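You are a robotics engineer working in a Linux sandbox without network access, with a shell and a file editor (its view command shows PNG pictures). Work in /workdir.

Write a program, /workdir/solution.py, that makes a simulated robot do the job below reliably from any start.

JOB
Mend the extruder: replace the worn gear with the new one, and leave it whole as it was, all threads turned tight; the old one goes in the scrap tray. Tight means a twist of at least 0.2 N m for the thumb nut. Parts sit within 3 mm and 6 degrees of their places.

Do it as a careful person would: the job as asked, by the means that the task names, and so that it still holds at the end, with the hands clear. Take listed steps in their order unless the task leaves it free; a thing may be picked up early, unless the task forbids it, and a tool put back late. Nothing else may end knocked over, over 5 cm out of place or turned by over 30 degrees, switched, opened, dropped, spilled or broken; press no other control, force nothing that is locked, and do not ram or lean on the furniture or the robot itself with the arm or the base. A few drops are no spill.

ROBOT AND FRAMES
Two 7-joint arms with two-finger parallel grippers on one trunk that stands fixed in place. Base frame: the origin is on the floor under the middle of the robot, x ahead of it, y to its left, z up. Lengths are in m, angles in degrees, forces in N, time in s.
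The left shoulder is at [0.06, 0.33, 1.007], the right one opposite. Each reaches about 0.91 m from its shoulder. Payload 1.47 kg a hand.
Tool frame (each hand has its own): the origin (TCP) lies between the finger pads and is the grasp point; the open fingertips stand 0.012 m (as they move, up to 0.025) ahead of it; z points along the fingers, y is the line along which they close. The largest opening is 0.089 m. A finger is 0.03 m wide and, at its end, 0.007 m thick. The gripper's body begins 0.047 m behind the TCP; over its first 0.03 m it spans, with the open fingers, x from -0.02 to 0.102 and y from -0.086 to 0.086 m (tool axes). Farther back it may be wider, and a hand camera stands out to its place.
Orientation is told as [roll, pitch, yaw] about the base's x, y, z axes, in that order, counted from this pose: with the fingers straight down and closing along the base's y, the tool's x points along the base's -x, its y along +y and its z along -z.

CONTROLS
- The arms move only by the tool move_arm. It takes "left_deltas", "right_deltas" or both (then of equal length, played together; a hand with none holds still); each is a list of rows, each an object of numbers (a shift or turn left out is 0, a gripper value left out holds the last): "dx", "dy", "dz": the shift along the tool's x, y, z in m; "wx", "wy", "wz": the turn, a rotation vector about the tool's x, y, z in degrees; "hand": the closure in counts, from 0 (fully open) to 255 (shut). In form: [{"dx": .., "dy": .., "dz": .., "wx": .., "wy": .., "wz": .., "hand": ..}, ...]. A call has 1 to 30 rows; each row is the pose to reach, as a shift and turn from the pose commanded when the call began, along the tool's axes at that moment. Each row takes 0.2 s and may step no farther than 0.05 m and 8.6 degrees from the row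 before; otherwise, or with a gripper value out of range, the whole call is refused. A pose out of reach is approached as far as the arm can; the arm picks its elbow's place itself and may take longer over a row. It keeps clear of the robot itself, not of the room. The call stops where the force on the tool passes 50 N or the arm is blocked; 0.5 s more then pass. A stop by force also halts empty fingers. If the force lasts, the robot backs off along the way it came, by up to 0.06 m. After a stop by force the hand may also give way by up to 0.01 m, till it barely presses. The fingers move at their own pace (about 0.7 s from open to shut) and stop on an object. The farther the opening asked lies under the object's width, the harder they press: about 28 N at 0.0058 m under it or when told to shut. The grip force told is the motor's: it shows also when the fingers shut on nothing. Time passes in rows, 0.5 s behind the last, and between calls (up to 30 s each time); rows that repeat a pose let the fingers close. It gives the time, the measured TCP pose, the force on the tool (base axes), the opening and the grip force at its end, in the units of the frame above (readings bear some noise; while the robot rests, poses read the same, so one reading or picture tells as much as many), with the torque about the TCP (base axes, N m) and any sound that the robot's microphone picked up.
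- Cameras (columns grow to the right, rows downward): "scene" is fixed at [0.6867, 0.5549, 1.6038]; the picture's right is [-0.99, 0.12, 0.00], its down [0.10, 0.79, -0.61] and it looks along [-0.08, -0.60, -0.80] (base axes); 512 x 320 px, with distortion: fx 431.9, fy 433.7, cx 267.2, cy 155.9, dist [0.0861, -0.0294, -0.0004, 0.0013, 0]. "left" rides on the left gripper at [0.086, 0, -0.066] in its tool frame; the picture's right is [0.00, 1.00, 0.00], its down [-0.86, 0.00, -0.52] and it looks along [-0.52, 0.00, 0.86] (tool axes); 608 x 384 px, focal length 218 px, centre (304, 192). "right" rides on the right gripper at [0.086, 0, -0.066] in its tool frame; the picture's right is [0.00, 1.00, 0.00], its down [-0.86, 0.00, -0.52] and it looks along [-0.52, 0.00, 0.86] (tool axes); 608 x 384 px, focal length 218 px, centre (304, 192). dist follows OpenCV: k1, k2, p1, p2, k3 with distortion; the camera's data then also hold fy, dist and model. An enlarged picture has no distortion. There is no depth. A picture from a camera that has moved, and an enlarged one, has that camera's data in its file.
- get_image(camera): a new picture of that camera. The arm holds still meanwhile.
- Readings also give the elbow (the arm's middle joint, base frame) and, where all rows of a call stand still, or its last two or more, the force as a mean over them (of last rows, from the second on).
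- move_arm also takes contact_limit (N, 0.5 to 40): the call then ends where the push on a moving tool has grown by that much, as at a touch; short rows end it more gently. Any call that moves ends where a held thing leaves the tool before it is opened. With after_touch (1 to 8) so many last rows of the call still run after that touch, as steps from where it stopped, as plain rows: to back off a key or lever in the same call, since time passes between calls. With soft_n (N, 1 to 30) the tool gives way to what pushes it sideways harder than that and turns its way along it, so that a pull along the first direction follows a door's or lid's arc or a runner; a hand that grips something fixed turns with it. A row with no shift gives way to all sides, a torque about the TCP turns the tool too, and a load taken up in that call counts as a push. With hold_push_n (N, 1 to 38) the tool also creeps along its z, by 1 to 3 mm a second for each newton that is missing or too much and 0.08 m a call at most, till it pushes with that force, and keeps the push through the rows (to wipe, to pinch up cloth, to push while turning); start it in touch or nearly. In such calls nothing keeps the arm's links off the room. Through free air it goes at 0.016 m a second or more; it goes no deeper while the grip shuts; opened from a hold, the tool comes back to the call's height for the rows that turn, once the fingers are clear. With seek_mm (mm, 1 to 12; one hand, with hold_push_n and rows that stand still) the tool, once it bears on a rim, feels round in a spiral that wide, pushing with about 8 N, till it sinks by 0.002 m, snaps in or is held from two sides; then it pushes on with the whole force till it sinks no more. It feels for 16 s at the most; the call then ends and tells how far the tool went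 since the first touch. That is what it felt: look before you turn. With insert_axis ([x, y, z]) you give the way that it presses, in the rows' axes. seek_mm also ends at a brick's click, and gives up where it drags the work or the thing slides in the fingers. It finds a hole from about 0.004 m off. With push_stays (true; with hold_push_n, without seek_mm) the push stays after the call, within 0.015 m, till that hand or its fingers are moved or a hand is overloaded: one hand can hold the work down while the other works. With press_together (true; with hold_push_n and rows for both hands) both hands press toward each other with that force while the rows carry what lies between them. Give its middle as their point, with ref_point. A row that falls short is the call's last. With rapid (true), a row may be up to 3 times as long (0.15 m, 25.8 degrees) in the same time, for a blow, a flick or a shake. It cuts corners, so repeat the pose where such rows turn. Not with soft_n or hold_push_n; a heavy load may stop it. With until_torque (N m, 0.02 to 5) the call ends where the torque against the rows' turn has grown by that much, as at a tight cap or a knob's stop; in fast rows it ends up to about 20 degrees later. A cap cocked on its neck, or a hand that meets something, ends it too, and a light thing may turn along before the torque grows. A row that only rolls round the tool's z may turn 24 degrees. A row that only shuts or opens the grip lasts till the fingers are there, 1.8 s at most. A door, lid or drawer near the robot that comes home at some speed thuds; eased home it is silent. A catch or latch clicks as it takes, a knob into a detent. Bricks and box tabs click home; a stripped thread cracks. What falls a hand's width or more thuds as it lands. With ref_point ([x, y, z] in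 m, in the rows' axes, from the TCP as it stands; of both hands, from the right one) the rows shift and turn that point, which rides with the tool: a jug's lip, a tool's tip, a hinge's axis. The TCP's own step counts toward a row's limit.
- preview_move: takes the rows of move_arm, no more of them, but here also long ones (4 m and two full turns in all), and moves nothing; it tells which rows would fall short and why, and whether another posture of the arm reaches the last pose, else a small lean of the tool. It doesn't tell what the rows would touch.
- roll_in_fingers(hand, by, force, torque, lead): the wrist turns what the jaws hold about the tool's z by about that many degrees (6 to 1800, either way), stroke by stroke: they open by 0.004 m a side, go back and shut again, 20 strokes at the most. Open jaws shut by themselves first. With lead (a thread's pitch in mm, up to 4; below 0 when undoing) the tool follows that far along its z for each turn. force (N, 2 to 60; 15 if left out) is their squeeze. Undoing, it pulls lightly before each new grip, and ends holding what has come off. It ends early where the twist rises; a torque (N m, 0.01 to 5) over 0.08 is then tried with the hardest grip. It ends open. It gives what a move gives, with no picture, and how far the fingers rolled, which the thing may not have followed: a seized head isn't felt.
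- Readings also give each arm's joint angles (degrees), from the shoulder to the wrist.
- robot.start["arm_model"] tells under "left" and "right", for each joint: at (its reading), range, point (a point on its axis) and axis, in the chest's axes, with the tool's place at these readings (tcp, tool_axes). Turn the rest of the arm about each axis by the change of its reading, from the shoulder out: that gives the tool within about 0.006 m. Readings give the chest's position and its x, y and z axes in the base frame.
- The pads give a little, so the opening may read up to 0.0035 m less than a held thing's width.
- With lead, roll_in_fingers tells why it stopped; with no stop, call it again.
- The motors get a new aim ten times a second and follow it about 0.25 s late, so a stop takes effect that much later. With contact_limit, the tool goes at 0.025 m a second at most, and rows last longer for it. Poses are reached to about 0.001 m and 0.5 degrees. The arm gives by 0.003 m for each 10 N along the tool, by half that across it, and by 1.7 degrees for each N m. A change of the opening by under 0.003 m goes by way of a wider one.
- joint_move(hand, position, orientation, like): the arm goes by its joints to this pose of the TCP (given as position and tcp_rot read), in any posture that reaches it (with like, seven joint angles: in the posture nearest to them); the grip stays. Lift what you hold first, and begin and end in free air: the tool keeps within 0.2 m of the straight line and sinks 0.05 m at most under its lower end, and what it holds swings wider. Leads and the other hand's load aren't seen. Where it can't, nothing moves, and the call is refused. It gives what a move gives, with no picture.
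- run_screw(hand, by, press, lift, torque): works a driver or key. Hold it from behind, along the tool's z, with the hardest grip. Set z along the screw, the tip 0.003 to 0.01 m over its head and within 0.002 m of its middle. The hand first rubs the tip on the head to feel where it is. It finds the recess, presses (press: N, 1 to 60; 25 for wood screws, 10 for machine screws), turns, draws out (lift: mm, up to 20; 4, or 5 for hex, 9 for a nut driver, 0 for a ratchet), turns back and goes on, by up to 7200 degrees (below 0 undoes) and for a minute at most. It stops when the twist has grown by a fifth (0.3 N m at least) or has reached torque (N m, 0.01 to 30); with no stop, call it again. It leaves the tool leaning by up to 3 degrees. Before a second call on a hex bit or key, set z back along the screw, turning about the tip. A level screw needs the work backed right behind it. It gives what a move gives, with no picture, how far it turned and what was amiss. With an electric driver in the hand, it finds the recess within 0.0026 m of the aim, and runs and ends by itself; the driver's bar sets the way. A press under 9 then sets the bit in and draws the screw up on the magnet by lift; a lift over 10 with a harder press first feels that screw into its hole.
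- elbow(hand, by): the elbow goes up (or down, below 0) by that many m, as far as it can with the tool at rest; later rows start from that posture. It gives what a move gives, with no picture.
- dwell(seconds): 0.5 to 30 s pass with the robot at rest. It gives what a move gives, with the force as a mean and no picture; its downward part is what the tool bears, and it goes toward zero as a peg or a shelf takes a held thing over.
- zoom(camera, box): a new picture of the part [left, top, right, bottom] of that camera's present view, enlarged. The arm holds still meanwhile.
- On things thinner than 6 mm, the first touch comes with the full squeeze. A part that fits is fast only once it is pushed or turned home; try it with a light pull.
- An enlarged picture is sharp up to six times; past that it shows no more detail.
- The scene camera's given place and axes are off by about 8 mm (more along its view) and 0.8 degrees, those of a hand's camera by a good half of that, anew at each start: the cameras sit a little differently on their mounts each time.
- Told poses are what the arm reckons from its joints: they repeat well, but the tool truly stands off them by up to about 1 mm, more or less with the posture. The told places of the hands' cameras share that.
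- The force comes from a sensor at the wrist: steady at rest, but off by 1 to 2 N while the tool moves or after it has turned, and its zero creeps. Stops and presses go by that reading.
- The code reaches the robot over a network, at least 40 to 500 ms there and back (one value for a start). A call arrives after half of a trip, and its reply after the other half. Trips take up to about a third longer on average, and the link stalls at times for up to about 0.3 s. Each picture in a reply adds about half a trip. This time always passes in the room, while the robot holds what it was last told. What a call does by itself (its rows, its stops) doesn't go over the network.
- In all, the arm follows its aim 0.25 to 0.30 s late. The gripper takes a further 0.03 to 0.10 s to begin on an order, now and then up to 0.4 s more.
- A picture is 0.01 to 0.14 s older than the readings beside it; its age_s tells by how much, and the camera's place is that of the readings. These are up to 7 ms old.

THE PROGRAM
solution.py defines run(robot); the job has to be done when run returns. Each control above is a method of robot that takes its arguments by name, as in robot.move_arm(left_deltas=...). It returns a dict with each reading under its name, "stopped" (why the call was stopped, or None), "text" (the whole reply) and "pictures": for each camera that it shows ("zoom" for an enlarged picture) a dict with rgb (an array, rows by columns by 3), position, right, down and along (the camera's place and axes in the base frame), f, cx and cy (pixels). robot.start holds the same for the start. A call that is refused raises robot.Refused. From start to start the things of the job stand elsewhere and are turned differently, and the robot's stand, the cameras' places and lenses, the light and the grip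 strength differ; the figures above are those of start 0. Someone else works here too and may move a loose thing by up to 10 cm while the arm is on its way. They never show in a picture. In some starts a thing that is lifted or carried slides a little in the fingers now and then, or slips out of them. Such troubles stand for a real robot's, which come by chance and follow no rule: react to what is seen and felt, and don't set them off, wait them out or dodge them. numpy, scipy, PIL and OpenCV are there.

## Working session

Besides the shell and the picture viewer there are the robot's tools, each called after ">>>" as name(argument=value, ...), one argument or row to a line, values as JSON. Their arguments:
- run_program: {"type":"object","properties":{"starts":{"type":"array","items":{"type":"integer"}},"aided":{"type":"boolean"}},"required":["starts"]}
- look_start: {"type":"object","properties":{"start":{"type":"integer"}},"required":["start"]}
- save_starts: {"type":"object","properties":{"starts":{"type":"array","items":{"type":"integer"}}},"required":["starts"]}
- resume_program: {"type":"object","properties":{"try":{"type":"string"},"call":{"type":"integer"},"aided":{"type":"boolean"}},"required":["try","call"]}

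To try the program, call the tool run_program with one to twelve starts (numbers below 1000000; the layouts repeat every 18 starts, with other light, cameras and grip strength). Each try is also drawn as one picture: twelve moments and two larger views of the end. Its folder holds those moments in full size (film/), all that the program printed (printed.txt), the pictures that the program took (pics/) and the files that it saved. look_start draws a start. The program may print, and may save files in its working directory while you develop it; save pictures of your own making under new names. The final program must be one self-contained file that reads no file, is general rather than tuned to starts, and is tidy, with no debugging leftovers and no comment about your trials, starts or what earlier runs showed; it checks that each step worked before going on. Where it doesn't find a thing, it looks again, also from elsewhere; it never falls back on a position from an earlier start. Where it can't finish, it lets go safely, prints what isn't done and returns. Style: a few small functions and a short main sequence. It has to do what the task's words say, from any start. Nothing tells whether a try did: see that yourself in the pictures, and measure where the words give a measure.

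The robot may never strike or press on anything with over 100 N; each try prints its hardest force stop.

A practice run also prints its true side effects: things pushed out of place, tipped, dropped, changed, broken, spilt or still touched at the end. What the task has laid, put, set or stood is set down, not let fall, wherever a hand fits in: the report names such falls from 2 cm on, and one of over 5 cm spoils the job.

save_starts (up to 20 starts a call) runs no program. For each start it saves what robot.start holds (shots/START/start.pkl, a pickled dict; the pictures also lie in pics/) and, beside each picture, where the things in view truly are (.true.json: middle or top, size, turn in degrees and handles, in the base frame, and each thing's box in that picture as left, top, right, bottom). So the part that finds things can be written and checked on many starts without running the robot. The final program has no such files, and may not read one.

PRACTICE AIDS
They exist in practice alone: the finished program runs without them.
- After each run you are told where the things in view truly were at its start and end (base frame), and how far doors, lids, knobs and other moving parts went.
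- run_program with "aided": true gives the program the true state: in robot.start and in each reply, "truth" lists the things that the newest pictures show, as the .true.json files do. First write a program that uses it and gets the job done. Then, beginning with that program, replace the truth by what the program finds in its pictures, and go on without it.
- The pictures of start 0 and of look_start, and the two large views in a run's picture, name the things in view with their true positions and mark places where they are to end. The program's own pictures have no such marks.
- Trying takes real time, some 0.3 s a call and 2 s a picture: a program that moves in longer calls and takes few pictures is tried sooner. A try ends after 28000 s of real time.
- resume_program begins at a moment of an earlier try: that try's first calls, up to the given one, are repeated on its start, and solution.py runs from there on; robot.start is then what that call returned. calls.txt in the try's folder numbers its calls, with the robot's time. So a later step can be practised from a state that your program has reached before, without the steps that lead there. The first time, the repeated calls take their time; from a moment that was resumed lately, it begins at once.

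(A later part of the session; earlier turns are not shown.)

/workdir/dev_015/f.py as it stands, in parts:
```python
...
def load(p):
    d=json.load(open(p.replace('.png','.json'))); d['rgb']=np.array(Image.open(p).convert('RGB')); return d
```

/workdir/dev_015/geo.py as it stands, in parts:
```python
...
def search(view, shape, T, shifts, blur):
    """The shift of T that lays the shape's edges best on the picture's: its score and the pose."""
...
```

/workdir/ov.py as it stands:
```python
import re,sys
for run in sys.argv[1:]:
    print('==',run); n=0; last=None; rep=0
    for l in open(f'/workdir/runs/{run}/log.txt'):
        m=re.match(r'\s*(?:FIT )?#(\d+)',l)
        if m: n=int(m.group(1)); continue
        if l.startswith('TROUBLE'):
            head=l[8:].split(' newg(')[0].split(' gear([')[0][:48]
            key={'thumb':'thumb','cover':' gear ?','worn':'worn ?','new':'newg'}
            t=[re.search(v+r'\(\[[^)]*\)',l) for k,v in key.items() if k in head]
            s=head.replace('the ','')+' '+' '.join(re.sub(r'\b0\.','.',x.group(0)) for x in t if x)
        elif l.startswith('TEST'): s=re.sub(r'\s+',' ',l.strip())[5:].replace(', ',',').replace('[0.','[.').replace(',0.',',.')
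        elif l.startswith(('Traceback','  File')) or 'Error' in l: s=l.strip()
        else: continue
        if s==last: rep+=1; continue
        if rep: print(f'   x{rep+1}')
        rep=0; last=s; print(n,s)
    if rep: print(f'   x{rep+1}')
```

>>> run_program(
  starts=[100,101,102,103,104,105,106,107,108,109,110,111],
  aided=false,
)

```text
start 100: the program ran to its end; ended at 483 s after 279 calls; force stops 0; side effects: none; picture: runs/015_start100/film.png
truly, at the start (base frame, m): new gear middle [0.532, 0.074, 0.75], turned -103.0 degrees; gear cover middle [0.438, 0.07, 0.826], turned -90.0 degrees; thumb nut middle [0.455, 0.094, 0.837], turned -90.0 degrees; worn gear middle [0.438, 0.07, 0.81], turned -90.0 degrees; scrap tray top [0.468, -0.065, 0.744], turned -90.0 degrees; folded blue t-shirt middle [0.362, 0.4, 0.771], turned -89.0 degrees; spares tray middle [0.468, 0.205, 0.745], turned -90.0 degrees; scrap tray middle [0.468, -0.065, 0.749], turned -90.0 degrees; folded blue t-shirt middle [0.371, 0.405, 0.75], turned -91.0 degrees; extruder middle [0.438, 0.07, 0.788], turned -90.0 degrees; extruder leaflet middle [0.727, 0.096, 0.873], turned -86.0 degrees
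truly, at the end (base frame, m): new gear middle [0.438, 0.071, 0.81], turned -122.0 degrees; gear cover middle [0.439, 0.071, 0.826], turned -90.0 degrees; thumb nut middle [0.455, 0.096, 0.837], turned -50.0 degrees; worn gear middle [0.469, -0.062, 0.754], turned -84.0 degrees; scrap tray top [0.468, -0.065, 0.744], turned -90.0 degrees; extruder middle [0.438, 0.071, 0.788], turned -90.0 degrees; spares tray middle [0.468, 0.205, 0.745], turned -90.0 degrees; scrap tray middle [0.468, -0.065, 0.749], turned -90.0 degrees; extruder leaflet middle [0.727, 0.096, 0.873], turned -86.0 degrees; folded blue t-shirt middle [0.362, 0.4, 0.771], turned -89.0 degrees; folded blue t-shirt middle [0.371, 0.405, 0.75], turned -91.0 degrees
Mishap: the cover did not go down onto its seat.
Mishap: the thumb nut has slipped out of the fingers.
The extruder is mended.
END t 482.9 calls 279

start 101: the program ran to its end; ended at 551 s after 269 calls; force stops 0; side effects: none; picture: runs/015_start101/film.png
truly, at the start (base frame, m): new gear middle [0.742, 0.056, 0.75], turned 73.0 degrees; gear cover middle [0.571, 0.023, 0.826], turned -135.0 degrees; thumb nut middle [0.6, 0.027, 0.837], turned -135.0 degrees; worn gear middle [0.571, 0.023, 0.81], turned -135.0 degrees; scrap tray top [0.497, -0.094, 0.744], turned -135.0 degrees; scrap tray middle [0.497, -0.094, 0.749], turned -135.0 degrees; extruder middle [0.571, 0.023, 0.788], turned -135.0 degrees; extruder leaflet middle [0.758, -0.131, 0.873], turned -130.0 degrees
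truly, at the end (base frame, m): new gear middle [0.572, 0.022, 0.81], turned -102.0 degrees; gear cover middle [0.572, 0.023, 0.826], turned -135.0 degrees; thumb nut middle [0.601, 0.028, 0.837], turned 150.0 degrees; worn gear middle [0.496, -0.095, 0.754], turned -145.0 degrees; scrap tray top [0.497, -0.094, 0.744], turned -135.0 degrees; extruder middle [0.572, 0.023, 0.788], turned -135.0 degrees; spares tray middle [0.688, 0.095, 0.745], turned -136.0 degrees; extruder leaflet middle [0.758, -0.131, 0.873], turned -130.0 degrees; scrap tray middle [0.497, -0.094, 0.749], turned -135.0 degrees; folded blue t-shirt middle [0.752, 0.309, 0.771], turned -134.0 degrees; folded blue t-shirt middle [0.761, 0.306, 0.75], turned -136.0 degrees
The extruder is mended.
END t 551.1 calls 269

start 102: the program ran to its end; ended at 466 s after 254 calls; force stops 0; side effects: none; picture: runs/015_start102/film.png
truly, at the start (base frame, m): new gear middle [0.427, 0.138, 0.754], turned 90.0 degrees; gear cover middle [0.488, 0.02, 0.826], turned -90.0 degrees; thumb nut middle [0.505, 0.044, 0.837], turned -90.0 degrees; worn gear middle [0.488, 0.02, 0.81], turned -90.0 degrees; scrap tray top [0.518, -0.115, 0.744], turned -90.0 degrees; scrap tray middle [0.518, -0.115, 0.749], turned -90.0 degrees; extruder middle [0.488, 0.02, 0.788], turned -90.0 degrees; spares tray middle [0.452, 0.156, 0.745], turned -81.0 degrees; folded blue t-shirt middle [0.412, 0.35, 0.771], turned -89.0 degrees; folded blue t-shirt middle [0.421, 0.355, 0.75], turned -91.0 degrees
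truly, at the end (base frame, m): new gear middle [0.488, 0.021, 0.81], turned -99.0 degrees; gear cover middle [0.488, 0.02, 0.826], turned -90.0 degrees; thumb nut middle [0.505, 0.045, 0.837], turned 50.0 degrees; worn gear middle [0.515, -0.115, 0.754], turned -105.0 degrees; scrap tray top [0.518, -0.115, 0.744], turned -90.0 degrees; extruder middle [0.488, 0.02, 0.788], turned -90.0 degrees; spares tray middle [0.452, 0.156, 0.745], turned -81.0 degrees; extruder leaflet middle [0.743, 0.077, 0.873], turned -103.0 degrees; scrap tray middle [0.518, -0.115, 0.749], turned -90.0 degrees; folded blue t-shirt middle [0.412, 0.35, 0.771], turned -89.0 degrees; folded blue t-shirt middle [0.421, 0.355, 0.75], turned -91.0 degrees
The extruder is mended.
END t 465.7 calls 254

start 103: the program ran to its end; ended at 523 s after 273 calls; force stops 0; side effects: none; picture: runs/015_start103/film.png
truly, at the start (base frame, m): new gear middle [0.581, 0.156, 0.754], turned 149.0 degrees; gear cover middle [0.536, -0.013, 0.826], turned -135.0 degrees; thumb nut middle [0.565, -0.008, 0.837], turned -135.0 degrees; worn gear middle [0.536, -0.013, 0.81], turned -135.0 degrees; scrap tray top [0.462, -0.129, 0.744], turned -135.0 degrees; scrap tray middle [0.462, -0.129, 0.749], turned -135.0 degrees; spares tray middle [0.603, 0.13, 0.745], turned -139.0 degrees; extruder middle [0.536, -0.013, 0.788], turned -135.0 degrees; extruder leaflet middle [0.745, -0.154, 0.873], turned -146.0 degrees; folded blue t-shirt middle [0.716, 0.274, 0.771], turned -134.0 degrees; folded blue t-shirt middle [0.726, 0.271, 0.75], turned -136.0 degrees
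truly, at the end (base frame, m): new gear middle [0.536, -0.012, 0.81], turned 134.0 degrees; gear cover middle [0.536, -0.013, 0.826], turned -135.0 degrees; thumb nut middle [0.565, -0.007, 0.837], turned -37.0 degrees; worn gear middle [0.46, -0.131, 0.754], turned -150.0 degrees; scrap tray top [0.462, -0.13, 0.744], turned -135.0 degrees; extruder middle [0.537, -0.012, 0.788], turned -134.0 degrees; extruder leaflet middle [0.745, -0.154, 0.873], turned -146.0 degrees; spares tray middle [0.604, 0.13, 0.745], turned -139.0 degrees; scrap tray middle [0.462, -0.13, 0.749], turned -135.0 degrees; folded blue t-shirt middle [0.716, 0.274, 0.771], turned -134.0 degrees; folded blue t-shirt middle [0.726, 0.271, 0.75], turned -136.0 degrees
Mishap: the cover is not where it should be.
The extruder is mended.
END t 522.4 calls 273

start 104: the program ran to its end; ended at 714 s after 355 calls; force stops 0; side effects: none; picture: runs/015_start104/film.png
truly, at the start (base frame, m): new gear middle [0.732, -0.023, 0.75], turned -3.0 degrees; gear cover middle [0.536, -0.084, 0.826], turned -135.0 degrees; thumb nut middle [0.565, -0.079, 0.837], turned -135.0 degrees; worn gear middle [0.536, -0.084, 0.81], turned -135.0 degrees; scrap tray top [0.462, -0.2, 0.744], turned -135.0 degrees; extruder middle [0.536, -0.084, 0.788], turned -135.0 degrees; spares tray middle [0.653, -0.009, 0.745], turned -135.0 degrees; scrap tray middle [0.462, -0.2, 0.749], turned -135.0 degrees; folded blue t-shirt middle [0.716, 0.203, 0.771], turned -134.0 degrees; folded blue t-shirt middle [0.726, 0.2, 0.75], turned -136.0 degrees; extruder leaflet middle [0.774, -0.17, 0.873], turned -137.0 degrees
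truly, at the end (base frame, m): new gear middle [0.537, -0.083, 0.81], turned 9.0 degrees; gear cover middle [0.537, -0.083, 0.826], turned -135.0 degrees; thumb nut middle [0.565, -0.079, 0.837], turned 6.0 degrees; worn gear middle [0.462, -0.2, 0.754], turned -145.0 degrees; scrap tray top [0.462, -0.2, 0.744], turned -135.0 degrees; extruder middle [0.536, -0.084, 0.788], turned -135.0 degrees; spares tray middle [0.652, -0.01, 0.745], turned -136.0 degrees; extruder leaflet middle [0.774, -0.17, 0.873], turned -137.0 degrees; scrap tray middle [0.462, -0.2, 0.749], turned -135.0 degrees; folded blue t-shirt middle [0.716, 0.203, 0.771], turned -134.0 degrees; folded blue t-shirt middle [0.726, 0.2, 0.75], turned -136.0 degrees
Mishap: the fingers did not close on the new gear.
Mishap: the new gear is not where it should be.
The extruder is mended.
END t 714.2 calls 355

start 105: the program ran to its end; ended at 476 s after 277 calls; force stops 0; side effects: none; picture: runs/015_start105/film.png
truly, at the start (base frame, m): new gear middle [0.741, -0.014, 0.75], turned 69.0 degrees; gear cover middle [0.642, 0.022, 0.826], turned -135.0 degrees; thumb nut middle [0.671, 0.027, 0.837], turned -135.0 degrees; worn gear middle [0.642, 0.022, 0.81], turned -135.0 degrees; scrap tray top [0.568, -0.094, 0.744], turned -135.0 degrees; scrap tray middle [0.568, -0.094, 0.749], turned -135.0 degrees; extruder middle [0.642, 0.022, 0.788], turned -135.0 degrees
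truly, at the end (base frame, m): new gear middle [0.643, 0.023, 0.81], turned 143.0 degrees; gear cover middle [0.643, 0.023, 0.826], turned -135.0 degrees; thumb nut middle [0.671, 0.028, 0.837], turned 154.0 degrees; worn gear middle [0.566, -0.095, 0.754], turned -140.0 degrees; scrap tray top [0.568, -0.094, 0.744], turned -135.0 degrees; extruder middle [0.643, 0.023, 0.788], turned -135.0 degrees; spares tray middle [0.759, 0.097, 0.745], turned -135.0 degrees; extruder leaflet middle [0.86, -0.096, 0.873], turned -139.0 degrees; scrap tray middle [0.568, -0.094, 0.749], turned -135.0 degrees; folded blue t-shirt middle [0.822, 0.309, 0.771], turned -134.0 degrees; folded blue t-shirt middle [0.832, 0.306, 0.75], turned -136.0 degrees
Mishap: the cover did not go down onto its seat.
The extruder is mended.
END t 475.8 calls 277

start 106: the program ran to its end; ended at 499 s after 253 calls; force stops 0; side effects: none; picture: runs/015_start106/film.png
truly, at the start (base frame, m): new gear middle [0.666, 0.021, 0.754], turned -130.0 degrees; gear cover middle [0.536, -0.013, 0.826], turned -135.0 degrees; thumb nut middle [0.565, -0.008, 0.837], turned -135.0 degrees; worn gear middle [0.536, -0.013, 0.81], turned -135.0 degrees; scrap tray top [0.462, -0.129, 0.744], turned -135.0 degrees; scrap tray middle [0.462, -0.129, 0.749], turned -135.0 degrees; extruder middle [0.536, -0.013, 0.788], turned -135.0 degrees; extruder leaflet middle [0.754, -0.168, 0.873], turned -130.0 degrees; spares tray middle [0.65, 0.061, 0.745], turned -145.0 degrees
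truly, at the end (base frame, m): new gear middle [0.537, -0.013, 0.81], turned -136.0 degrees; gear cover middle [0.537, -0.013, 0.826], turned -135.0 degrees; thumb nut middle [0.566, -0.008, 0.837], turned -39.0 degrees; worn gear middle [0.463, -0.13, 0.754], turned -151.0 degrees; scrap tray top [0.462, -0.13, 0.744], turned -135.0 degrees; extruder middle [0.537, -0.013, 0.788], turned -135.0 degrees; spares tray middle [0.65, 0.061, 0.745], turned -145.0 degrees; extruder leaflet middle [0.754, -0.168, 0.873], turned -130.0 degrees; scrap tray middle [0.462, -0.13, 0.749], turned -135.0 degrees; folded blue t-shirt middle [0.716, 0.274, 0.771], turned -134.0 degrees; folded blue t-shirt middle [0.726, 0.271, 0.75], turned -136.0 degrees
The extruder is mended.
END t 499.1 calls 253

start 107: the program ran to its end; ended at 447 s after 268 calls; force stops 0; side effects: none; picture: runs/015_start107/film.png
truly, at the start (base frame, m): new gear middle [0.617, 0.16, 0.75], turned -20.0 degrees; gear cover middle [0.571, 0.023, 0.826], turned -135.0 degrees; thumb nut middle [0.6, 0.027, 0.837], turned -135.0 degrees; worn gear middle [0.571, 0.023, 0.81], turned -135.0 degrees; scrap tray top [0.497, -0.094, 0.744], turned -135.0 degrees; scrap tray middle [0.497, -0.094, 0.749], turned -135.0 degrees; extruder middle [0.571, 0.023, 0.788], turned -135.0 degrees; extruder leaflet middle [0.764, -0.145, 0.873], turned -119.0 degrees; spares tray middle [0.688, 0.097, 0.745], turned -135.0 degrees
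truly, at the end (base frame, m): new gear middle [0.572, 0.023, 0.81], turned -35.0 degrees; gear cover middle [0.572, 0.022, 0.826], turned -135.0 degrees; thumb nut middle [0.601, 0.028, 0.837], turned -36.0 degrees; worn gear middle [0.497, -0.093, 0.754], turned -144.0 degrees; scrap tray top [0.497, -0.094, 0.744], turned -135.0 degrees; extruder middle [0.572, 0.023, 0.788], turned -135.0 degrees; spares tray middle [0.688, 0.097, 0.745], turned -135.0 degrees; extruder leaflet middle [0.764, -0.145, 0.873], turned -119.0 degrees; scrap tray middle [0.497, -0.094, 0.749], turned -135.0 degrees; folded blue t-shirt middle [0.752, 0.309, 0.771], turned -134.0 degrees; folded blue t-shirt middle [0.761, 0.306, 0.75], turned -136.0 degrees
The extruder is mended.
END t 447.2 calls 268

start 108: the program ran to its end; ended at 436 s after 253 calls; force stops 0; side effects: none; picture: runs/015_start108/film.png
truly, at the start (base frame, m): new gear middle [0.709, 0.143, 0.75], turned 166.0 degrees; gear cover middle [0.677, 0.058, 0.826], turned -135.0 degrees; thumb nut middle [0.706, 0.063, 0.837], turned -135.0 degrees; worn gear middle [0.677, 0.058, 0.81], turned -135.0 degrees; scrap tray top [0.603, -0.059, 0.744], turned -135.0 degrees; scrap tray middle [0.603, -0.059, 0.749], turned -135.0 degrees
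truly, at the end (base frame, m): new gear middle [0.678, 0.058, 0.81], turned 161.0 degrees; gear cover middle [0.679, 0.058, 0.826], turned -135.0 degrees; thumb nut middle [0.707, 0.063, 0.837], turned -10.0 degrees; worn gear middle [0.604, -0.059, 0.754], turned -151.0 degrees; scrap tray top [0.603, -0.059, 0.744], turned -135.0 degrees; extruder middle [0.678, 0.058, 0.788], turned -135.0 degrees; spares tray middle [0.753, 0.179, 0.745], turned -135.0 degrees; scrap tray middle [0.603, -0.059, 0.749], turned -135.0 degrees; extruder leaflet middle [0.909, -0.097, 0.873], turned -137.0 degrees; folded blue t-shirt middle [0.858, 0.345, 0.771], turned -134.0 degrees; folded blue t-shirt middle [0.867, 0.342, 0.75], turned -136.0 degrees
The extruder is mended.
END t 435.7 calls 253

start 109: the program ran to its end; ended at 520 s after 301 calls; force stops 0; side effects: none; picture: runs/015_start109/film.png
truly, at the start (base frame, m): new gear middle [0.721, 0.015, 0.75], turned 121.0 degrees; gear cover middle [0.571, 0.023, 0.826], turned -135.0 degrees; thumb nut middle [0.6, 0.027, 0.837], turned -135.0 degrees; worn gear middle [0.571, 0.023, 0.81], turned -135.0 degrees; scrap tray top [0.497, -0.094, 0.744], turned -135.0 degrees; extruder middle [0.571, 0.023, 0.788], turned -135.0 degrees; scrap tray middle [0.497, -0.094, 0.749], turned -135.0 degrees; spares tray middle [0.688, 0.097, 0.745], turned -135.0 degrees; folded blue t-shirt middle [0.752, 0.309, 0.771], turned -134.0 degrees; folded blue t-shirt middle [0.761, 0.306, 0.75], turned -136.0 degrees
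truly, at the end (base frame, m): new gear middle [0.572, 0.023, 0.81], turned 11.0 degrees; gear cover middle [0.572, 0.023, 0.826], turned -135.0 degrees; thumb nut middle [0.601, 0.028, 0.837], turned 152.0 degrees; worn gear middle [0.499, -0.096, 0.754], turned -152.0 degrees; scrap tray top [0.497, -0.094, 0.744], turned -135.0 degrees; extruder middle [0.572, 0.023, 0.788], turned -135.0 degrees; spares tray middle [0.688, 0.097, 0.745], turned -135.0 degrees; scrap tray middle [0.497, -0.094, 0.749], turned -135.0 degrees; extruder leaflet middle [0.813, -0.103, 0.873], turned -141.0 degrees; folded blue t-shirt middle [0.752, 0.309, 0.771], turned -134.0 degrees; folded blue t-shirt middle [0.761, 0.306, 0.75], turned -136.0 degrees
Mishap: the new gear is not where it should be.
The extruder is mended.
END t 519.5 calls 301

start 110: the program ran to its end; ended at 530 s after 252 calls; force stops 0; side effects: none; picture: runs/015_start110/film.png
truly, at the start (base frame, m): new gear middle [0.709, -0.049, 0.75], turned -84.0 degrees; gear cover middle [0.607, 0.058, 0.826], turned -135.0 degrees; thumb nut middle [0.636, 0.063, 0.837], turned -135.0 degrees; worn gear middle [0.607, 0.058, 0.81], turned -135.0 degrees; scrap tray top [0.532, -0.059, 0.744], turned -135.0 degrees; extruder middle [0.607, 0.058, 0.788], turned -135.0 degrees; scrap tray middle [0.532, -0.059, 0.749], turned -135.0 degrees; spares tray middle [0.723, 0.132, 0.745], turned -135.0 degrees; folded blue t-shirt middle [0.787, 0.345, 0.771], turned -134.0 degrees; folded blue t-shirt middle [0.796, 0.342, 0.75], turned -136.0 degrees
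truly, at the end (base frame, m): new gear middle [0.607, 0.058, 0.81], turned 111.0 degrees; gear cover middle [0.608, 0.058, 0.826], turned -135.0 degrees; thumb nut middle [0.636, 0.063, 0.837], turned 165.0 degrees; worn gear middle [0.532, -0.059, 0.754], turned -155.0 degrees; scrap tray top [0.532, -0.059, 0.744], turned -135.0 degrees; extruder middle [0.607, 0.058, 0.788], turned -135.0 degrees; spares tray middle [0.723, 0.132, 0.745], turned -135.0 degrees; scrap tray middle [0.532, -0.059, 0.749], turned -135.0 degrees; extruder leaflet middle [0.82, -0.147, 0.873], turned -136.0 degrees; folded blue t-shirt middle [0.787, 0.345, 0.771], turned -134.0 degrees; folded blue t-shirt middle [0.796, 0.342, 0.75], turned -136.0 degrees
The extruder is mended.
END t 530.1 calls 252

start 111: the program ran to its end; ended at 460 s after 252 calls; force stops 0; side effects: none; picture: runs/015_start111/film.png
truly, at the start (base frame, m): new gear middle [0.762, 0.076, 0.754], turned 39.0 degrees; gear cover middle [0.642, 0.022, 0.826], turned -135.0 degrees; thumb nut middle [0.671, 0.027, 0.837], turned -135.0 degrees; worn gear middle [0.642, 0.022, 0.81], turned -135.0 degrees; scrap tray top [0.568, -0.094, 0.744], turned -135.0 degrees; scrap tray middle [0.568, -0.094, 0.749], turned -135.0 degrees; extruder middle [0.642, 0.022, 0.788], turned -135.0 degrees; extruder leaflet middle [0.809, -0.141, 0.873], turned -139.0 degrees; spares tray middle [0.74, 0.117, 0.745], turned -115.0 degrees
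truly, at the end (base frame, m): new gear middle [0.643, 0.023, 0.81], turned -126.0 degrees; gear cover middle [0.643, 0.023, 0.826], turned -134.0 degrees; thumb nut middle [0.672, 0.028, 0.837], turned 146.0 degrees; worn gear middle [0.568, -0.094, 0.754], turned -140.0 degrees; scrap tray top [0.568, -0.094, 0.744], turned -135.0 degrees; extruder middle [0.643, 0.023, 0.788], turned -135.0 degrees; spares tray middle [0.74, 0.117, 0.745], turned -115.0 degrees; extruder leaflet middle [0.809, -0.141, 0.873], turned -139.0 degrees; scrap tray middle [0.568, -0.094, 0.749], turned -135.0 degrees; folded blue t-shirt middle [0.822, 0.309, 0.771], turned -134.0 degrees; folded blue t-shirt middle [0.832, 0.306, 0.75], turned -136.0 degrees
The extruder is mended.
END t 460.1 calls 252
```

```bash
cd /workdir; python3 ov.py 015_start100 015_start103 015_start104 015_start105 015_start109
```

```text
== 015_start100
163 cover did not go down onto its seat 
 
183 thumb nut has slipped out of fingers 
 
== 015_start103
152 cover is not where it should be 
 
== 015_start104
84 thumb nut has slipped out of fingers 
 
138 worn gear has slipped out of fingers 
 
180 fingers did not close on new gear 
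 
187 new gear is not where it should be 
 
== 015_start105
180 cover did not go down onto its seat 
 
== 015_start109
135 new gear is not where it should be 
 
```

View /workdir/runs/015_start104/film.png

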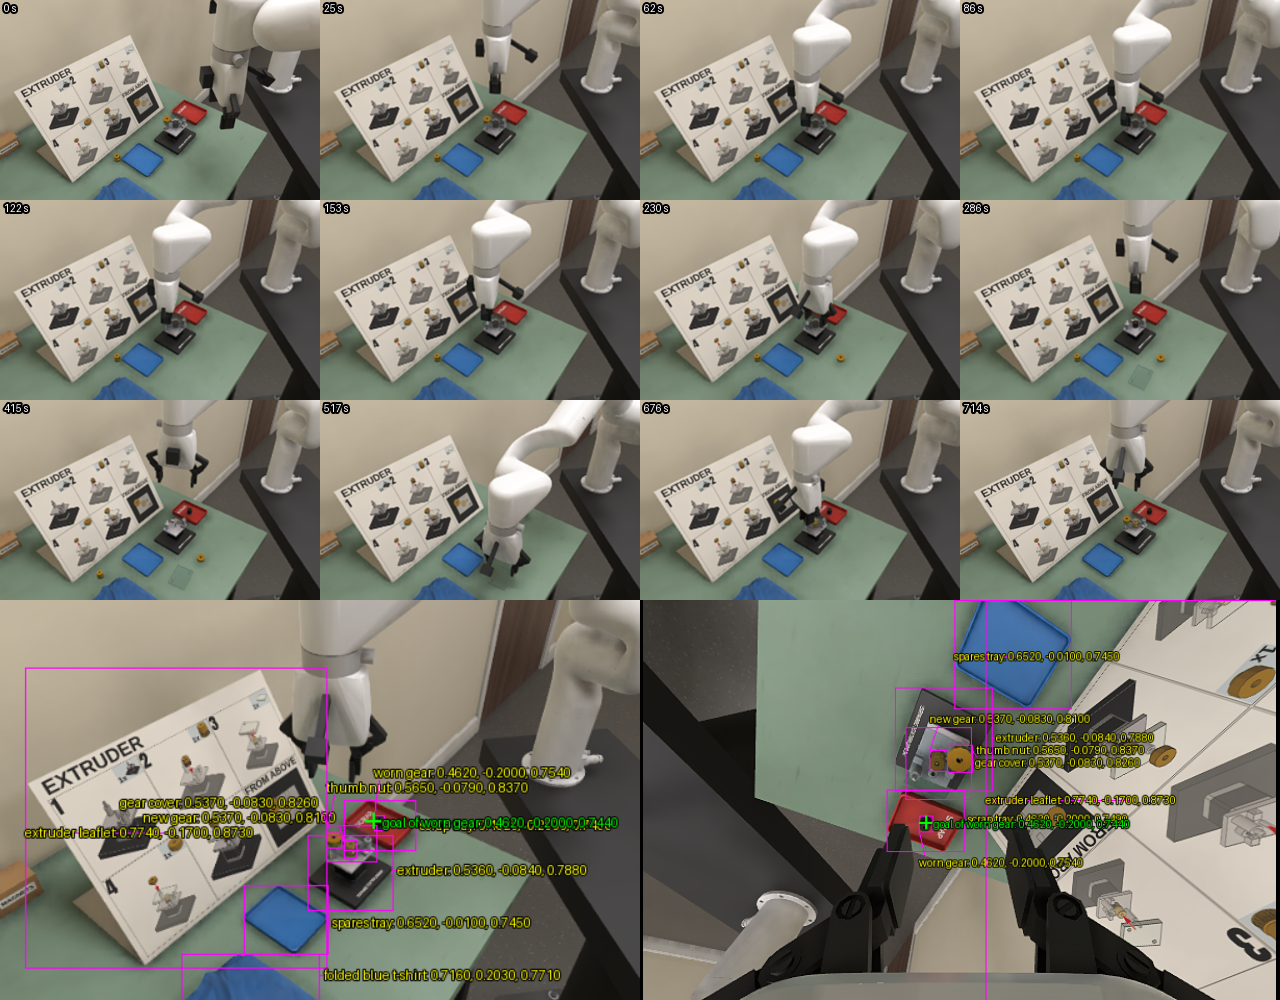

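```bash
cd /workdir; ./lg.sh 015_start104 78 96; echo ...; ./lg.sh 015_start104 130 200
```

```text
#78 regrip_nut<undo_nutp[564.7 -78. 863.8] r[0 0 71] F[-2 -1 2] gap39.1
#79 grip<close_onp[565.1 -78.1 863.8] r[0 0 71] F[0 -1 2] gap24.1
#80 roll<turn_nutp[565.2 -77.8 864. ] r[0 0 -18] gap24.1
#81 on_thread<undo_nut p[565 -78 867] r[0 0 -19] gap24.1
#82 lift<undo_nut p[565 -78 878] r[0 0 -19] gap24.1
#83 nut sight_held .96 at [564.6 -77.7 856.1] yaw -131.7 lean .5 intool [-.2 -. 21.7] 
#84 travel<set_downp[471.5 -60.6 864. ] r[0 0 -12] F[0 0 -2] gap0.0 STOP row 11 : the held thing left the tool
TROUBLE the thumb nut has slipped out of the fingers 
#85 grip<back_offp[472.3 -60.7 865.3] r[0 0 -12] gap11.9
#86 back_off<attempt p[473 -61 909] r[0 0 -12] gap11.9
#87 travel<overviewsp[472.5 -60.9 908.6] r[0 0 -12] gap11.9
#88 travel<overviewsp[537. -84.7 991.4] r[0 0 -12] gap88.7
#90 nut find .89 at [424.6 -52. 752. ] yaw -75.5 lean 89.3 intool [116.2 7.5 238.9] 
#91 travel<hoverp[536.8 -84.5 991. ] r[0 0 -12] gap88.7
#92 travel<hoverp[447.6 -24.1 915.8] r[0 0 164] F[-4 -2 5] gap39.7
#93 travel<hoverp[416.6 -3.9 890.2] r[-1 45 100] F[-1 -2 5] gap39.7
#94 travel<hover p[417 -4 799] r[0 45 100] gap39.7
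#95 nut sight .94 at [424.5 -51.4 752.8] yaw -79.6 lean 90.2 intool [1.7 1.8 67.2] 
#96 approach<take p[419 -17 785] r[0 45 101] gap39.7
...
#130 travel<hoverp[536.8 -83.5 989.7] r[0 0 -12] F[4 2 -5] gap88.7
#131 travel<hoverp[535.9 -83.9 889.5] r[0 0 -155] F[0 0 1] gap32.5
#132 travel<hover p[536 -84 880] r[0 0 -155] gap32.5
#133 extruder sight_extruder .86 at [535.9 -83.3 799.9] yaw -134.9 lean .0 intool [-.4 -.6 80.7] 
#134 worn sight .71 at [536. -83. 810.7] yaw -134.9 lean .0 intool [-.2 -.8 70.1] 
#135 approach<take p[536 -83 861] r[0 0 -155] gap32.5
#136 approach<take p[536 -83 836] r[0 0 -155] gap32.5
#137 grip<close_onp[535.9 -83.4 836.3] r[0 0 -155] gap17.7
#138 lift<take p[536 -83 859] r[0 0 -155] gap0.0
TROUBLE the worn gear has slipped out of the fingers 
#139 grip<back_offp[535.7 -83.1 858.4] r[0 0 -155] gap11.9
#140 back_off<attempt p[536 -84 903] r[0 0 -155] gap11.9
#141 travel<overviewsp[535.7 -83.8 902.4] r[0 0 -155] gap11.9
#142 travel<overviewsp[535.9 -83.4 989.8] r[0 0 -13] F[4 2 -5] gap88.7
#144 travel<overviewsp[536. -83.3 989.7] r[0 0 -13] F[4 2 -5] gap88.7
#145 travel<overviewsp[536. -83.3 989.7] r[0 0 -13] F[4 2 -5] gap88.7
#147 worn find .53 at [505.4 -245.3 720.8] yaw -69.9 lean 117.8 intool [-6.5 -164.6 269.5] 
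#149 worn find .91 at [535.4 -82.9 811.5] yaw -.0 lean .3 intool [.1 .3 178.5] 
#150 travel<hoverp[536. -83.3 989.7] r[0 0 -13] F[4 2 -5] gap88.7
#151 travel<hoverp[536.2 -83.5 889.5] r[0 0 0] F[4 3 -5] gap31.6
#152 travel<hover p[536 -84 881] r[0 0 0] gap31.6
#153 extruder sight_extruder .84 at [536.1 -83.1 799.9] yaw -134.9 lean .0 intool [-.4 1.3 81.2] 
#154 worn sight .81 at [535.6 -83. 810.7] yaw .1 lean .0 intool [.1 1.3 70.6] 
#155 travel<hoverp[536. -83.9 889.2] r[0 0 0] gap31.6
#156 travel<hoverp[536.1 -84. 889.1] r[0 0 0] gap31.6
#157 travel<hover p[536 -84 881] r[0 0 0] gap31.6
#158 extruder sight_extruder .81 at [536. -83.1 799.9] yaw -134.9 lean .0 intool [-.2 .3 80.9] 
#159 worn sight .81 at [535.6 -82.9 810.4] yaw .0 lean .0 intool [.1 .3 70.4] 
#160 approach<take p[536 -84 861] r[0 0 0] gap31.6
#161 approach<take p[536 -83 836] r[0 0 0] gap31.6
#162 grip<close_onp[535.7 -83.3 836.6] r[0 0 0] gap17.7
#163 lift<take p[536 -83 859] r[0 0 0] F[0 0 -1] gap17.7
#164 worn sight_held .71 at [535.7 -83.1 832.6] yaw .0 lean .1 intool [-.4 .1 26.3] 
#165 travel<set_downp[462.3 -201.3 804.6] r[0 0 -12] F[-1 0 0] gap17.7
#167 worn sight_held .75 at [461.8 -200.7 778.8] yaw -12.1 lean .2 intool [-.4 .1 26.3] 
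#168 set_down<scrap_worn_gear p[462 -201 789] r[0 0 -12] gap17.7
#169 lower<set_down p[462 -200 780] r[0 0 -12] gap17.7 STOP row 5 : touch
#170 grip<let_gop[462. -200.3 780.4] r[0 0 -12] gap31.6
#171 rise<let_gop[461.9 -200.3 810.5] r[0 0 -12] gap31.6
#172 worn sight .82 at [461.6 -200. 754.7] yaw -12.1 lean .4 intool [-.9 .2 56.1] 
#173 travel<hoverp[462. -200.5 889.8] r[0 0 -12] gap31.6
#174 travel<hoverp[723.8 -23.1 891.1] r[0 -10 -10] gap31.6
#175 travel<hover p[724 -22 820] r[0 -10 -10] gap31.6
#176 gear sight .76 at [731.8 -22.2 750.9] yaw .0 lean .4 intool [2.9 1.1 69.8] 
#177 approach<take p[724 -21 801] r[0 -10 -10] gap31.6
#178 approach<take p[729 -23 776] r[0 -10 -10] gap31.6
#179 grip<close_onp[729.2 -22.9 776.6] r[0 -10 -10] gap0.0
#180 grip<close_onp[729. -22.8 776.2] r[0 -10 -10] gap31.9
TROUBLE the fingers did not close on the new gear 
#181 grip<back_offp[729. -22.8 776.4] r[0 -10 -10] gap44.1
#182 back_off<attempt p[721 -22 820] r[0 -10 -10] gap44.1
#183 travel<hoverp[720.9 -20.9 889.2] r[0 -10 -10] F[0 0 -1] gap44.1
#184 travel<hoverp[701.4 -34.2 888.9] r[0 15 -160] F[-3 -2 6] gap31.9
#185 travel<hoverp[702.1 -34.6 889.4] r[0 30 -160] F[-2 -2 6] gap31.9
#186 travel<hover p[702 -34 811] r[0 30 -160] gap31.9
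#187 gear sight .28 at [721.1 -31.7 733.7] yaw -48.8 lean 94.6 intool [-22.4 4.5 77.7] 
TROUBLE the new gear is not where it should be 
#188 grip<back_offp[701.6 -34.4 811.9] r[0 30 -160] gap44.1
#189 back_off<attempt p[681 -42 850] r[0 30 -160] gap44.1
#190 travel<overviewsp[681.4 -42.4 888.4] r[0 30 -160] gap44.1
#191 travel<overviewsp[536.9 -83.7 988.9] r[0 0 -103] F[-1 0 -2] gap88.7
#194 travel<overviewsp[536.9 -83.5 988.6] r[0 0 -103] F[-1 0 -2] gap88.7
#195 travel<overviewsp[536.3 -84.3 989.7] r[0 0 -153] F[-2 0 -1] gap88.7
#198 travel<overviewsp[536.3 -84.3 989.6] r[0 0 -153] F[-2 0 -1] gap88.7
#199 travel<overviewsp[535.8 -84.1 988.7] r[0 0 157] F[-2 -1 -1] gap88.7
```

```bash
cd /workdir; ./lg.sh 015_start100 148 200; echo ...; ./lg.sh 015_start105 166 196
```

```text
#148 travel<hoverp[438. 71. 890.3] r[0 0 71] gap31.5
#149 travel<hoverp[321.4 -13.2 891.1] r[0 0 67] gap66.9
#150 travel<hover p[322 -12 808] r[0 0 67] gap66.9
#151 cover sight .90 at [320. -12.9 743.2] yaw -113.0 lean .5 intool [1.2 .5 64.2] 
#152 approach<take p[320 -14 790] r[0 0 67] gap66.9
#153 approach<take p[320 -14 764] r[0 0 67] gap66.9
#154 grip<close_onp[320. -14.3 764.2] r[0 0 67] gap52.1
#155 lift<take p[320 -14 783] r[0 0 67] F[0 0 -1] gap52.1
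#156 cover sight_held .79 at [320.1 -12.1 761.7] yaw -112.9 lean .9 intool [-1.1 .1 20.2] 
#157 travel<line_upp[438.3 70. 878.7] r[0 1 90] gap52.1
#158 extruder sight_extruder .87 at [437.9 71.2 799.8] yaw -89.7 lean .0 intool [-2. -.1 77.9] 
#159 cover sight_held .79 at [437.4 71.1 858. ] yaw -89.6 lean .4 intool [-.9 .1 19.9] 
#160 line_up<fit p[438 69 864] r[0 1 90] gap52.1
#161 extruder sight_extruder .84 at [438. 70.8 799.8] yaw -89.7 lean .0 intool [-1.7 .3 63.5] 
#162 cover sight_held .79 at [438.4 70.6 843.3] yaw -89.6 lean .1 intool [-1. . 20.2] 
#163 lower<fit p[439 70 859] r[0 1 90] F[-1 0 -1] gap52.1 STOP row 4 : touch
TROUBLE the cover did not go down onto its seat 
#164 back_off<attempt p[439 70 904] r[0 1 90] F[0 0 -1] gap52.1
#165 travel<line_upp[437.4 70.2 879.3] r[0 1 90] gap52.1
#166 extruder sight_extruder .85 at [437.9 71.1 799.8] yaw -89.6 lean .0 intool [-1.2 -.6 78.6] 
#167 cover sight_held .79 at [437.3 71.4 858.8] yaw -89.6 lean .1 intool [-1. .1 20. ] 
#168 line_up<fit p[438 70 864] r[0 1 90] gap52.1
#169 extruder sight_extruder .87 at [437.8 71.2 799.8] yaw -89.7 lean .0 intool [-1.7 -.1 63.8] 
#170 cover sight_held .79 at [437.5 70.8 843.9] yaw -89.6 lean .3 intool [-.8 .1 20. ] 
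#171 lower<fit p[438 70 846] r[0 1 90] gap52.1 STOP row 8 : touch
#172 grip<let_gop[438.3 70. 846.2] r[0 1 90] gap65.9
#173 rise<let_gop[437.4 70.2 876. ] r[0 1 90] gap65.9
#174 extruder sight_extruder .85 at [438.4 70.9 799.8] yaw -89.7 lean .0 intool [-1.4 -.4 75.7] 
#175 cover sight .84 at [437.9 70.6 825.8] yaw -89.6 lean .0 intool [-.9 .1 49.6] 
#176 travel<hoverp[437.6 69.9 890.7] r[0 1 90] gap65.9
#177 travel<hoverp[320.4 96.1 890.1] r[0 0 80] gap38.8
#178 travel<hover p[320 96 812] r[0 0 81] gap38.8
#179 nut sight .93 at [319.9 95. 746.6] yaw -109.1 lean .4 intool [1.2 -.4 64.5] 
#180 approach<take p[321 94 794] r[0 0 80] gap38.8
#181 approach<take p[320 94 769] r[0 0 80] gap38.8
#182 grip<close_onp[320.4 94.1 769.1] r[0 0 80] gap25.6
#183 lift<take p[320 94 779] r[0 0 80] gap0.0 STOP row 4 : touch
TROUBLE the thumb nut has slipped out of the fingers 
#184 grip<back_offp[320.4 94.4 779.4] r[0 0 80] gap12.0
#185 back_off<attempt p[321 94 823] r[0 0 80] gap12.0
#186 travel<overviewsp[319.7 95.1 890.5] r[0 0 80] gap12.0
#187 travel<overviewsp[438.5 71.4 990.6] r[0 0 6] gap88.3
#190 travel<overviewsp[438.4 70.7 990.6] r[0 0 6] gap88.3
#191 travel<overviewsp[439.2 69.7 990.8] r[0 0 96] gap88.3
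#193 nut find .98 at [320.5 96.1 747.2] yaw 3.2 lean .6 intool [-37.2 115.8 242.2] 
#194 travel<hoverp[439.1 69.7 990.8] r[0 0 96] gap88.3
#195 travel<hoverp[320.3 94.9 890.9] r[0 0 84] F[0 0 1] gap39.5
#196 travel<hover p[321 95 813] r[0 0 84] gap39.1
#197 nut sight .94 at [319.8 95.1 746.7] yaw 5.2 lean .3 intool [.9 .9 65.3] 
#198 approach<take p[321 94 794] r[0 0 85] gap39.1
#199 approach<take p[321 94 769] r[0 0 85] gap39.1
#200 grip<close_onp[320.7 93.9 768.7] r[0 0 85] gap24.3
...
#166 travel<hoverp[551.4 136.4 889.4] r[0 0 -126] gap66.0
#167 travel<hover p[552 136 806] r[0 0 -127] gap66.0
#168 cover sight .91 at [553. 137.3 742.8] yaw -126.9 lean .4 intool [-.3 -.3 62.8] 
#169 approach<take p[553 136 789] r[0 0 -127] gap66.0
#170 approach<take p[553 136 764] r[0 0 -127] gap66.0
#171 grip<close_onp[552.8 136.3 763.6] r[0 0 -127] gap51.9
#172 lift<take p[552 136 782] r[0 0 -127] F[0 0 -1] gap51.9
#173 cover sight_held .83 at [552.1 136.5 760.6] yaw -126.6 lean .1 intool [-1.3 -. 20.2] 
#174 travel<line_upp[644.2 23.1 878.6] r[0 1 -135] gap51.9
#175 extruder sight_extruder .76 at [643.5 23.6 798.8] yaw -134.9 lean .0 intool [-2.6 -.8 78.5] 
#176 cover sight_held .82 at [644.3 23.8 857.7] yaw -134.6 lean .7 intool [-1. .1 19.8] 
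#177 line_up<fit p[644 24 864] r[0 1 -135] gap51.9
#178 extruder sight_extruder .70 at [643.7 23.5 798.8] yaw -135.0 lean .0 intool [-2.3 -.4 64. ] 
#179 cover sight_held .80 at [644.1 23.9 843. ] yaw -134.6 lean .8 intool [-1. .1 19.8] 
#180 lower<fit p[644 22 858] r[1 1 -135] gap51.9 STOP row 5 : touch
TROUBLE the cover did not go down onto its seat 
#181 back_off<attempt p[644 23 903] r[0 1 -135] gap51.9
#182 travel<line_upp[643.9 23.9 877.4] r[0 0 -135] gap51.9
#183 extruder sight_extruder .78 at [643.5 23.7 798.8] yaw -135.0 lean .0 intool [-1.8 .5 77.7] 
#184 cover sight_held .83 at [643.8 24.4 856.9] yaw -135.2 lean .3 intool [-1. .1 19.8] 
#185 line_up<fit p[643 23 864] r[0 0 -135] gap51.9
#186 extruder sight_extruder .70 at [643.5 23.4 798.8] yaw -134.9 lean .0 intool [-.9 .6 64.2] 
#187 cover sight_held .81 at [643.4 23.8 843.6] yaw -135.2 lean .3 intool [-1. .1 19.7] 
#188 lower<fit p[643 23 846] r[0 0 -135] F[-1 0 5] gap51.9
#189 grip<let_gop[643.2 22.9 845.6] r[0 0 -135] gap66.0
#190 rise<let_gop[643.3 23. 872.2] r[0 0 -135] gap66.0
#191 extruder sight_extruder .73 at [643.5 23.8 798.8] yaw -135.0 lean .0 intool [-.7 .2 72.7] 
#192 cover sight .85 at [643.5 23.5 824.6] yaw -135.3 lean .0 intool [-1. .4 46.6] 
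#193 travel<hoverp[643.4 23.6 889.1] r[0 0 -135] gap66.0
#194 travel<hoverp[524.8 47.3 891.4] r[0 0 -143] gap38.7
#195 travel<hover p[524 48 813] r[0 0 -143] gap38.7
#196 nut sight .91 at [525.8 48.9 746.8] yaw -143.5 lean .4 intool [1.5 1.4 65.5] 
```

```bash
cd /workdir; for r in runs/011_* runs/014_* ; do python3 - $r <<'EOF'
import sys,re
L=[l for l in open(sys.argv[1]+'/log.txt') if l.startswith('FIT') and ' cover ' in l and 'true' in l]
g=lambda l:re.search(r'true \((.*?\]), (\S+), (\S+)\)',l).groups()[1:]
print(sys.argv[1][5:],g(L[0]) if L else '',g(L[-1]) if L else '',end=' | ')
EOF
done; echo; cat runs/015_start100/printed.txt; ls shots/0 shots/0/pics; python3 -c "
import json;d=json.load(open('shots/0/pics/000_scene.true.json'));print(json.dumps(d)[:2500])"
```

```text
011_start18 ('-135.0', '0') ('-135.0', '0') | 011_start19 ('-135.0', '0') ('-135.0', '0') | 011_start20 ('-135.0', '0') ('-135.0', '0') | 011_start21 ('-135.0', '0') ('-135.0', '0') | 011_start22 ('-135.0', '0') ('-137.0', '180') | 011_start23 ('-135.0', '0') ('-135.0', '0') | 011_start24 ('-135.0', '0') ('-135.0', '0') | 011_start27 ('-135.0', '0') ('-135.0', '0') | 011_start29 ('-135.0', '0') ('-135.0', '0') | 011_start30 ('-90.0', '0') ('-90.0', '0') | 011_start32 ('-135.0', '0') ('-135.0', '0') | 011_start33 ('-135.0', '0') ('-135.0', '0') | 014_start0 ('-135.0', '0') ('45.0', '0') | 014_start1 ('-135.0', '0') ('-141.0', '0') | 014_start10 ('-90.0', '0') ('-17.0', '165') | 014_start12 ('-90.0', '0') ('-90.0', '0') | 014_start13 ('-135.0', '0') ('-134.0', '0') | 014_start14 ('-135.0', '0') ('-135.0', '0') | 014_start16 ('-135.0', '0') ('-134.0', '0') | 014_start17 ('-135.0', '0') ('-135.0', '0') | 014_start2 ('-135.0', '0') ('-135.0', '0') | 014_start4 ('-135.0', '0') ('-135.0', '0') | 014_start5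 ('-135.0', '0') ('-135.0', '0') | 014_start9 ('-135.0', '0') ('-135.0', '0') | 
Mishap: the cover did not go down onto its seat.
Mishap: the thumb nut has slipped out of the fingers.
The extruder is mended.
END t 482.9 calls 279
shots/0:
pics
start.pkl

shots/0/pics:
000_left.json
000_left.png
000_left.true.json
000_right.json
000_right.png
000_right.true.json
000_scene.json
000_scene.png
000_scene.true.json
{"time_s": 0.0, "things": [{"name": "new gear", "centre": [0.71, 0.143, 0.75], "size": [0.02, 0.02, 0.02], "yaw": 166.0, "tilt": 0, "foot_top_z": [0.74, 0.76], "box": [228, 238, 237, 251]}, {"name": "gear cover", "centre": [0.677, 0.058, 0.826], "size": [0.068, 0.052, 0.008], "yaw": -135.0, "tilt": 0, "foot_top_z": [0.822, 0.83], "box": [223, 175, 261, 208]}, {"name": "thumb nut", "centre": [0.706, 0.063, 0.837], "size": [0.026, 0.026, 0.014], "yaw": -135.0, "tilt": 0, "foot_top_z": [0.83, 0.844], "box": [222, 184, 234, 196]}, {"name": "worn gear", "centre": [0.677, 0.058, 0.81], "size": [0.02, 0.02, 0.02], "yaw": -135.0, "tilt": 0, "foot_top_z": [0.8, 0.82], "box": [238, 188, 248, 200]}, {"name": "scrap tray", "top": [0.603, -0.059, 0.744], "size": [0.074, 0.098], "yaw": -135.0}, {"name": "scrap tray", "centre": [0.603, -0.059, 0.749], "size": [0.085, 0.11, 0.018], "yaw": -135.0, "tilt": 0, "foot_top_z": [0.74, 0.758], "box": [243, 141, 297, 187]}]}
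```

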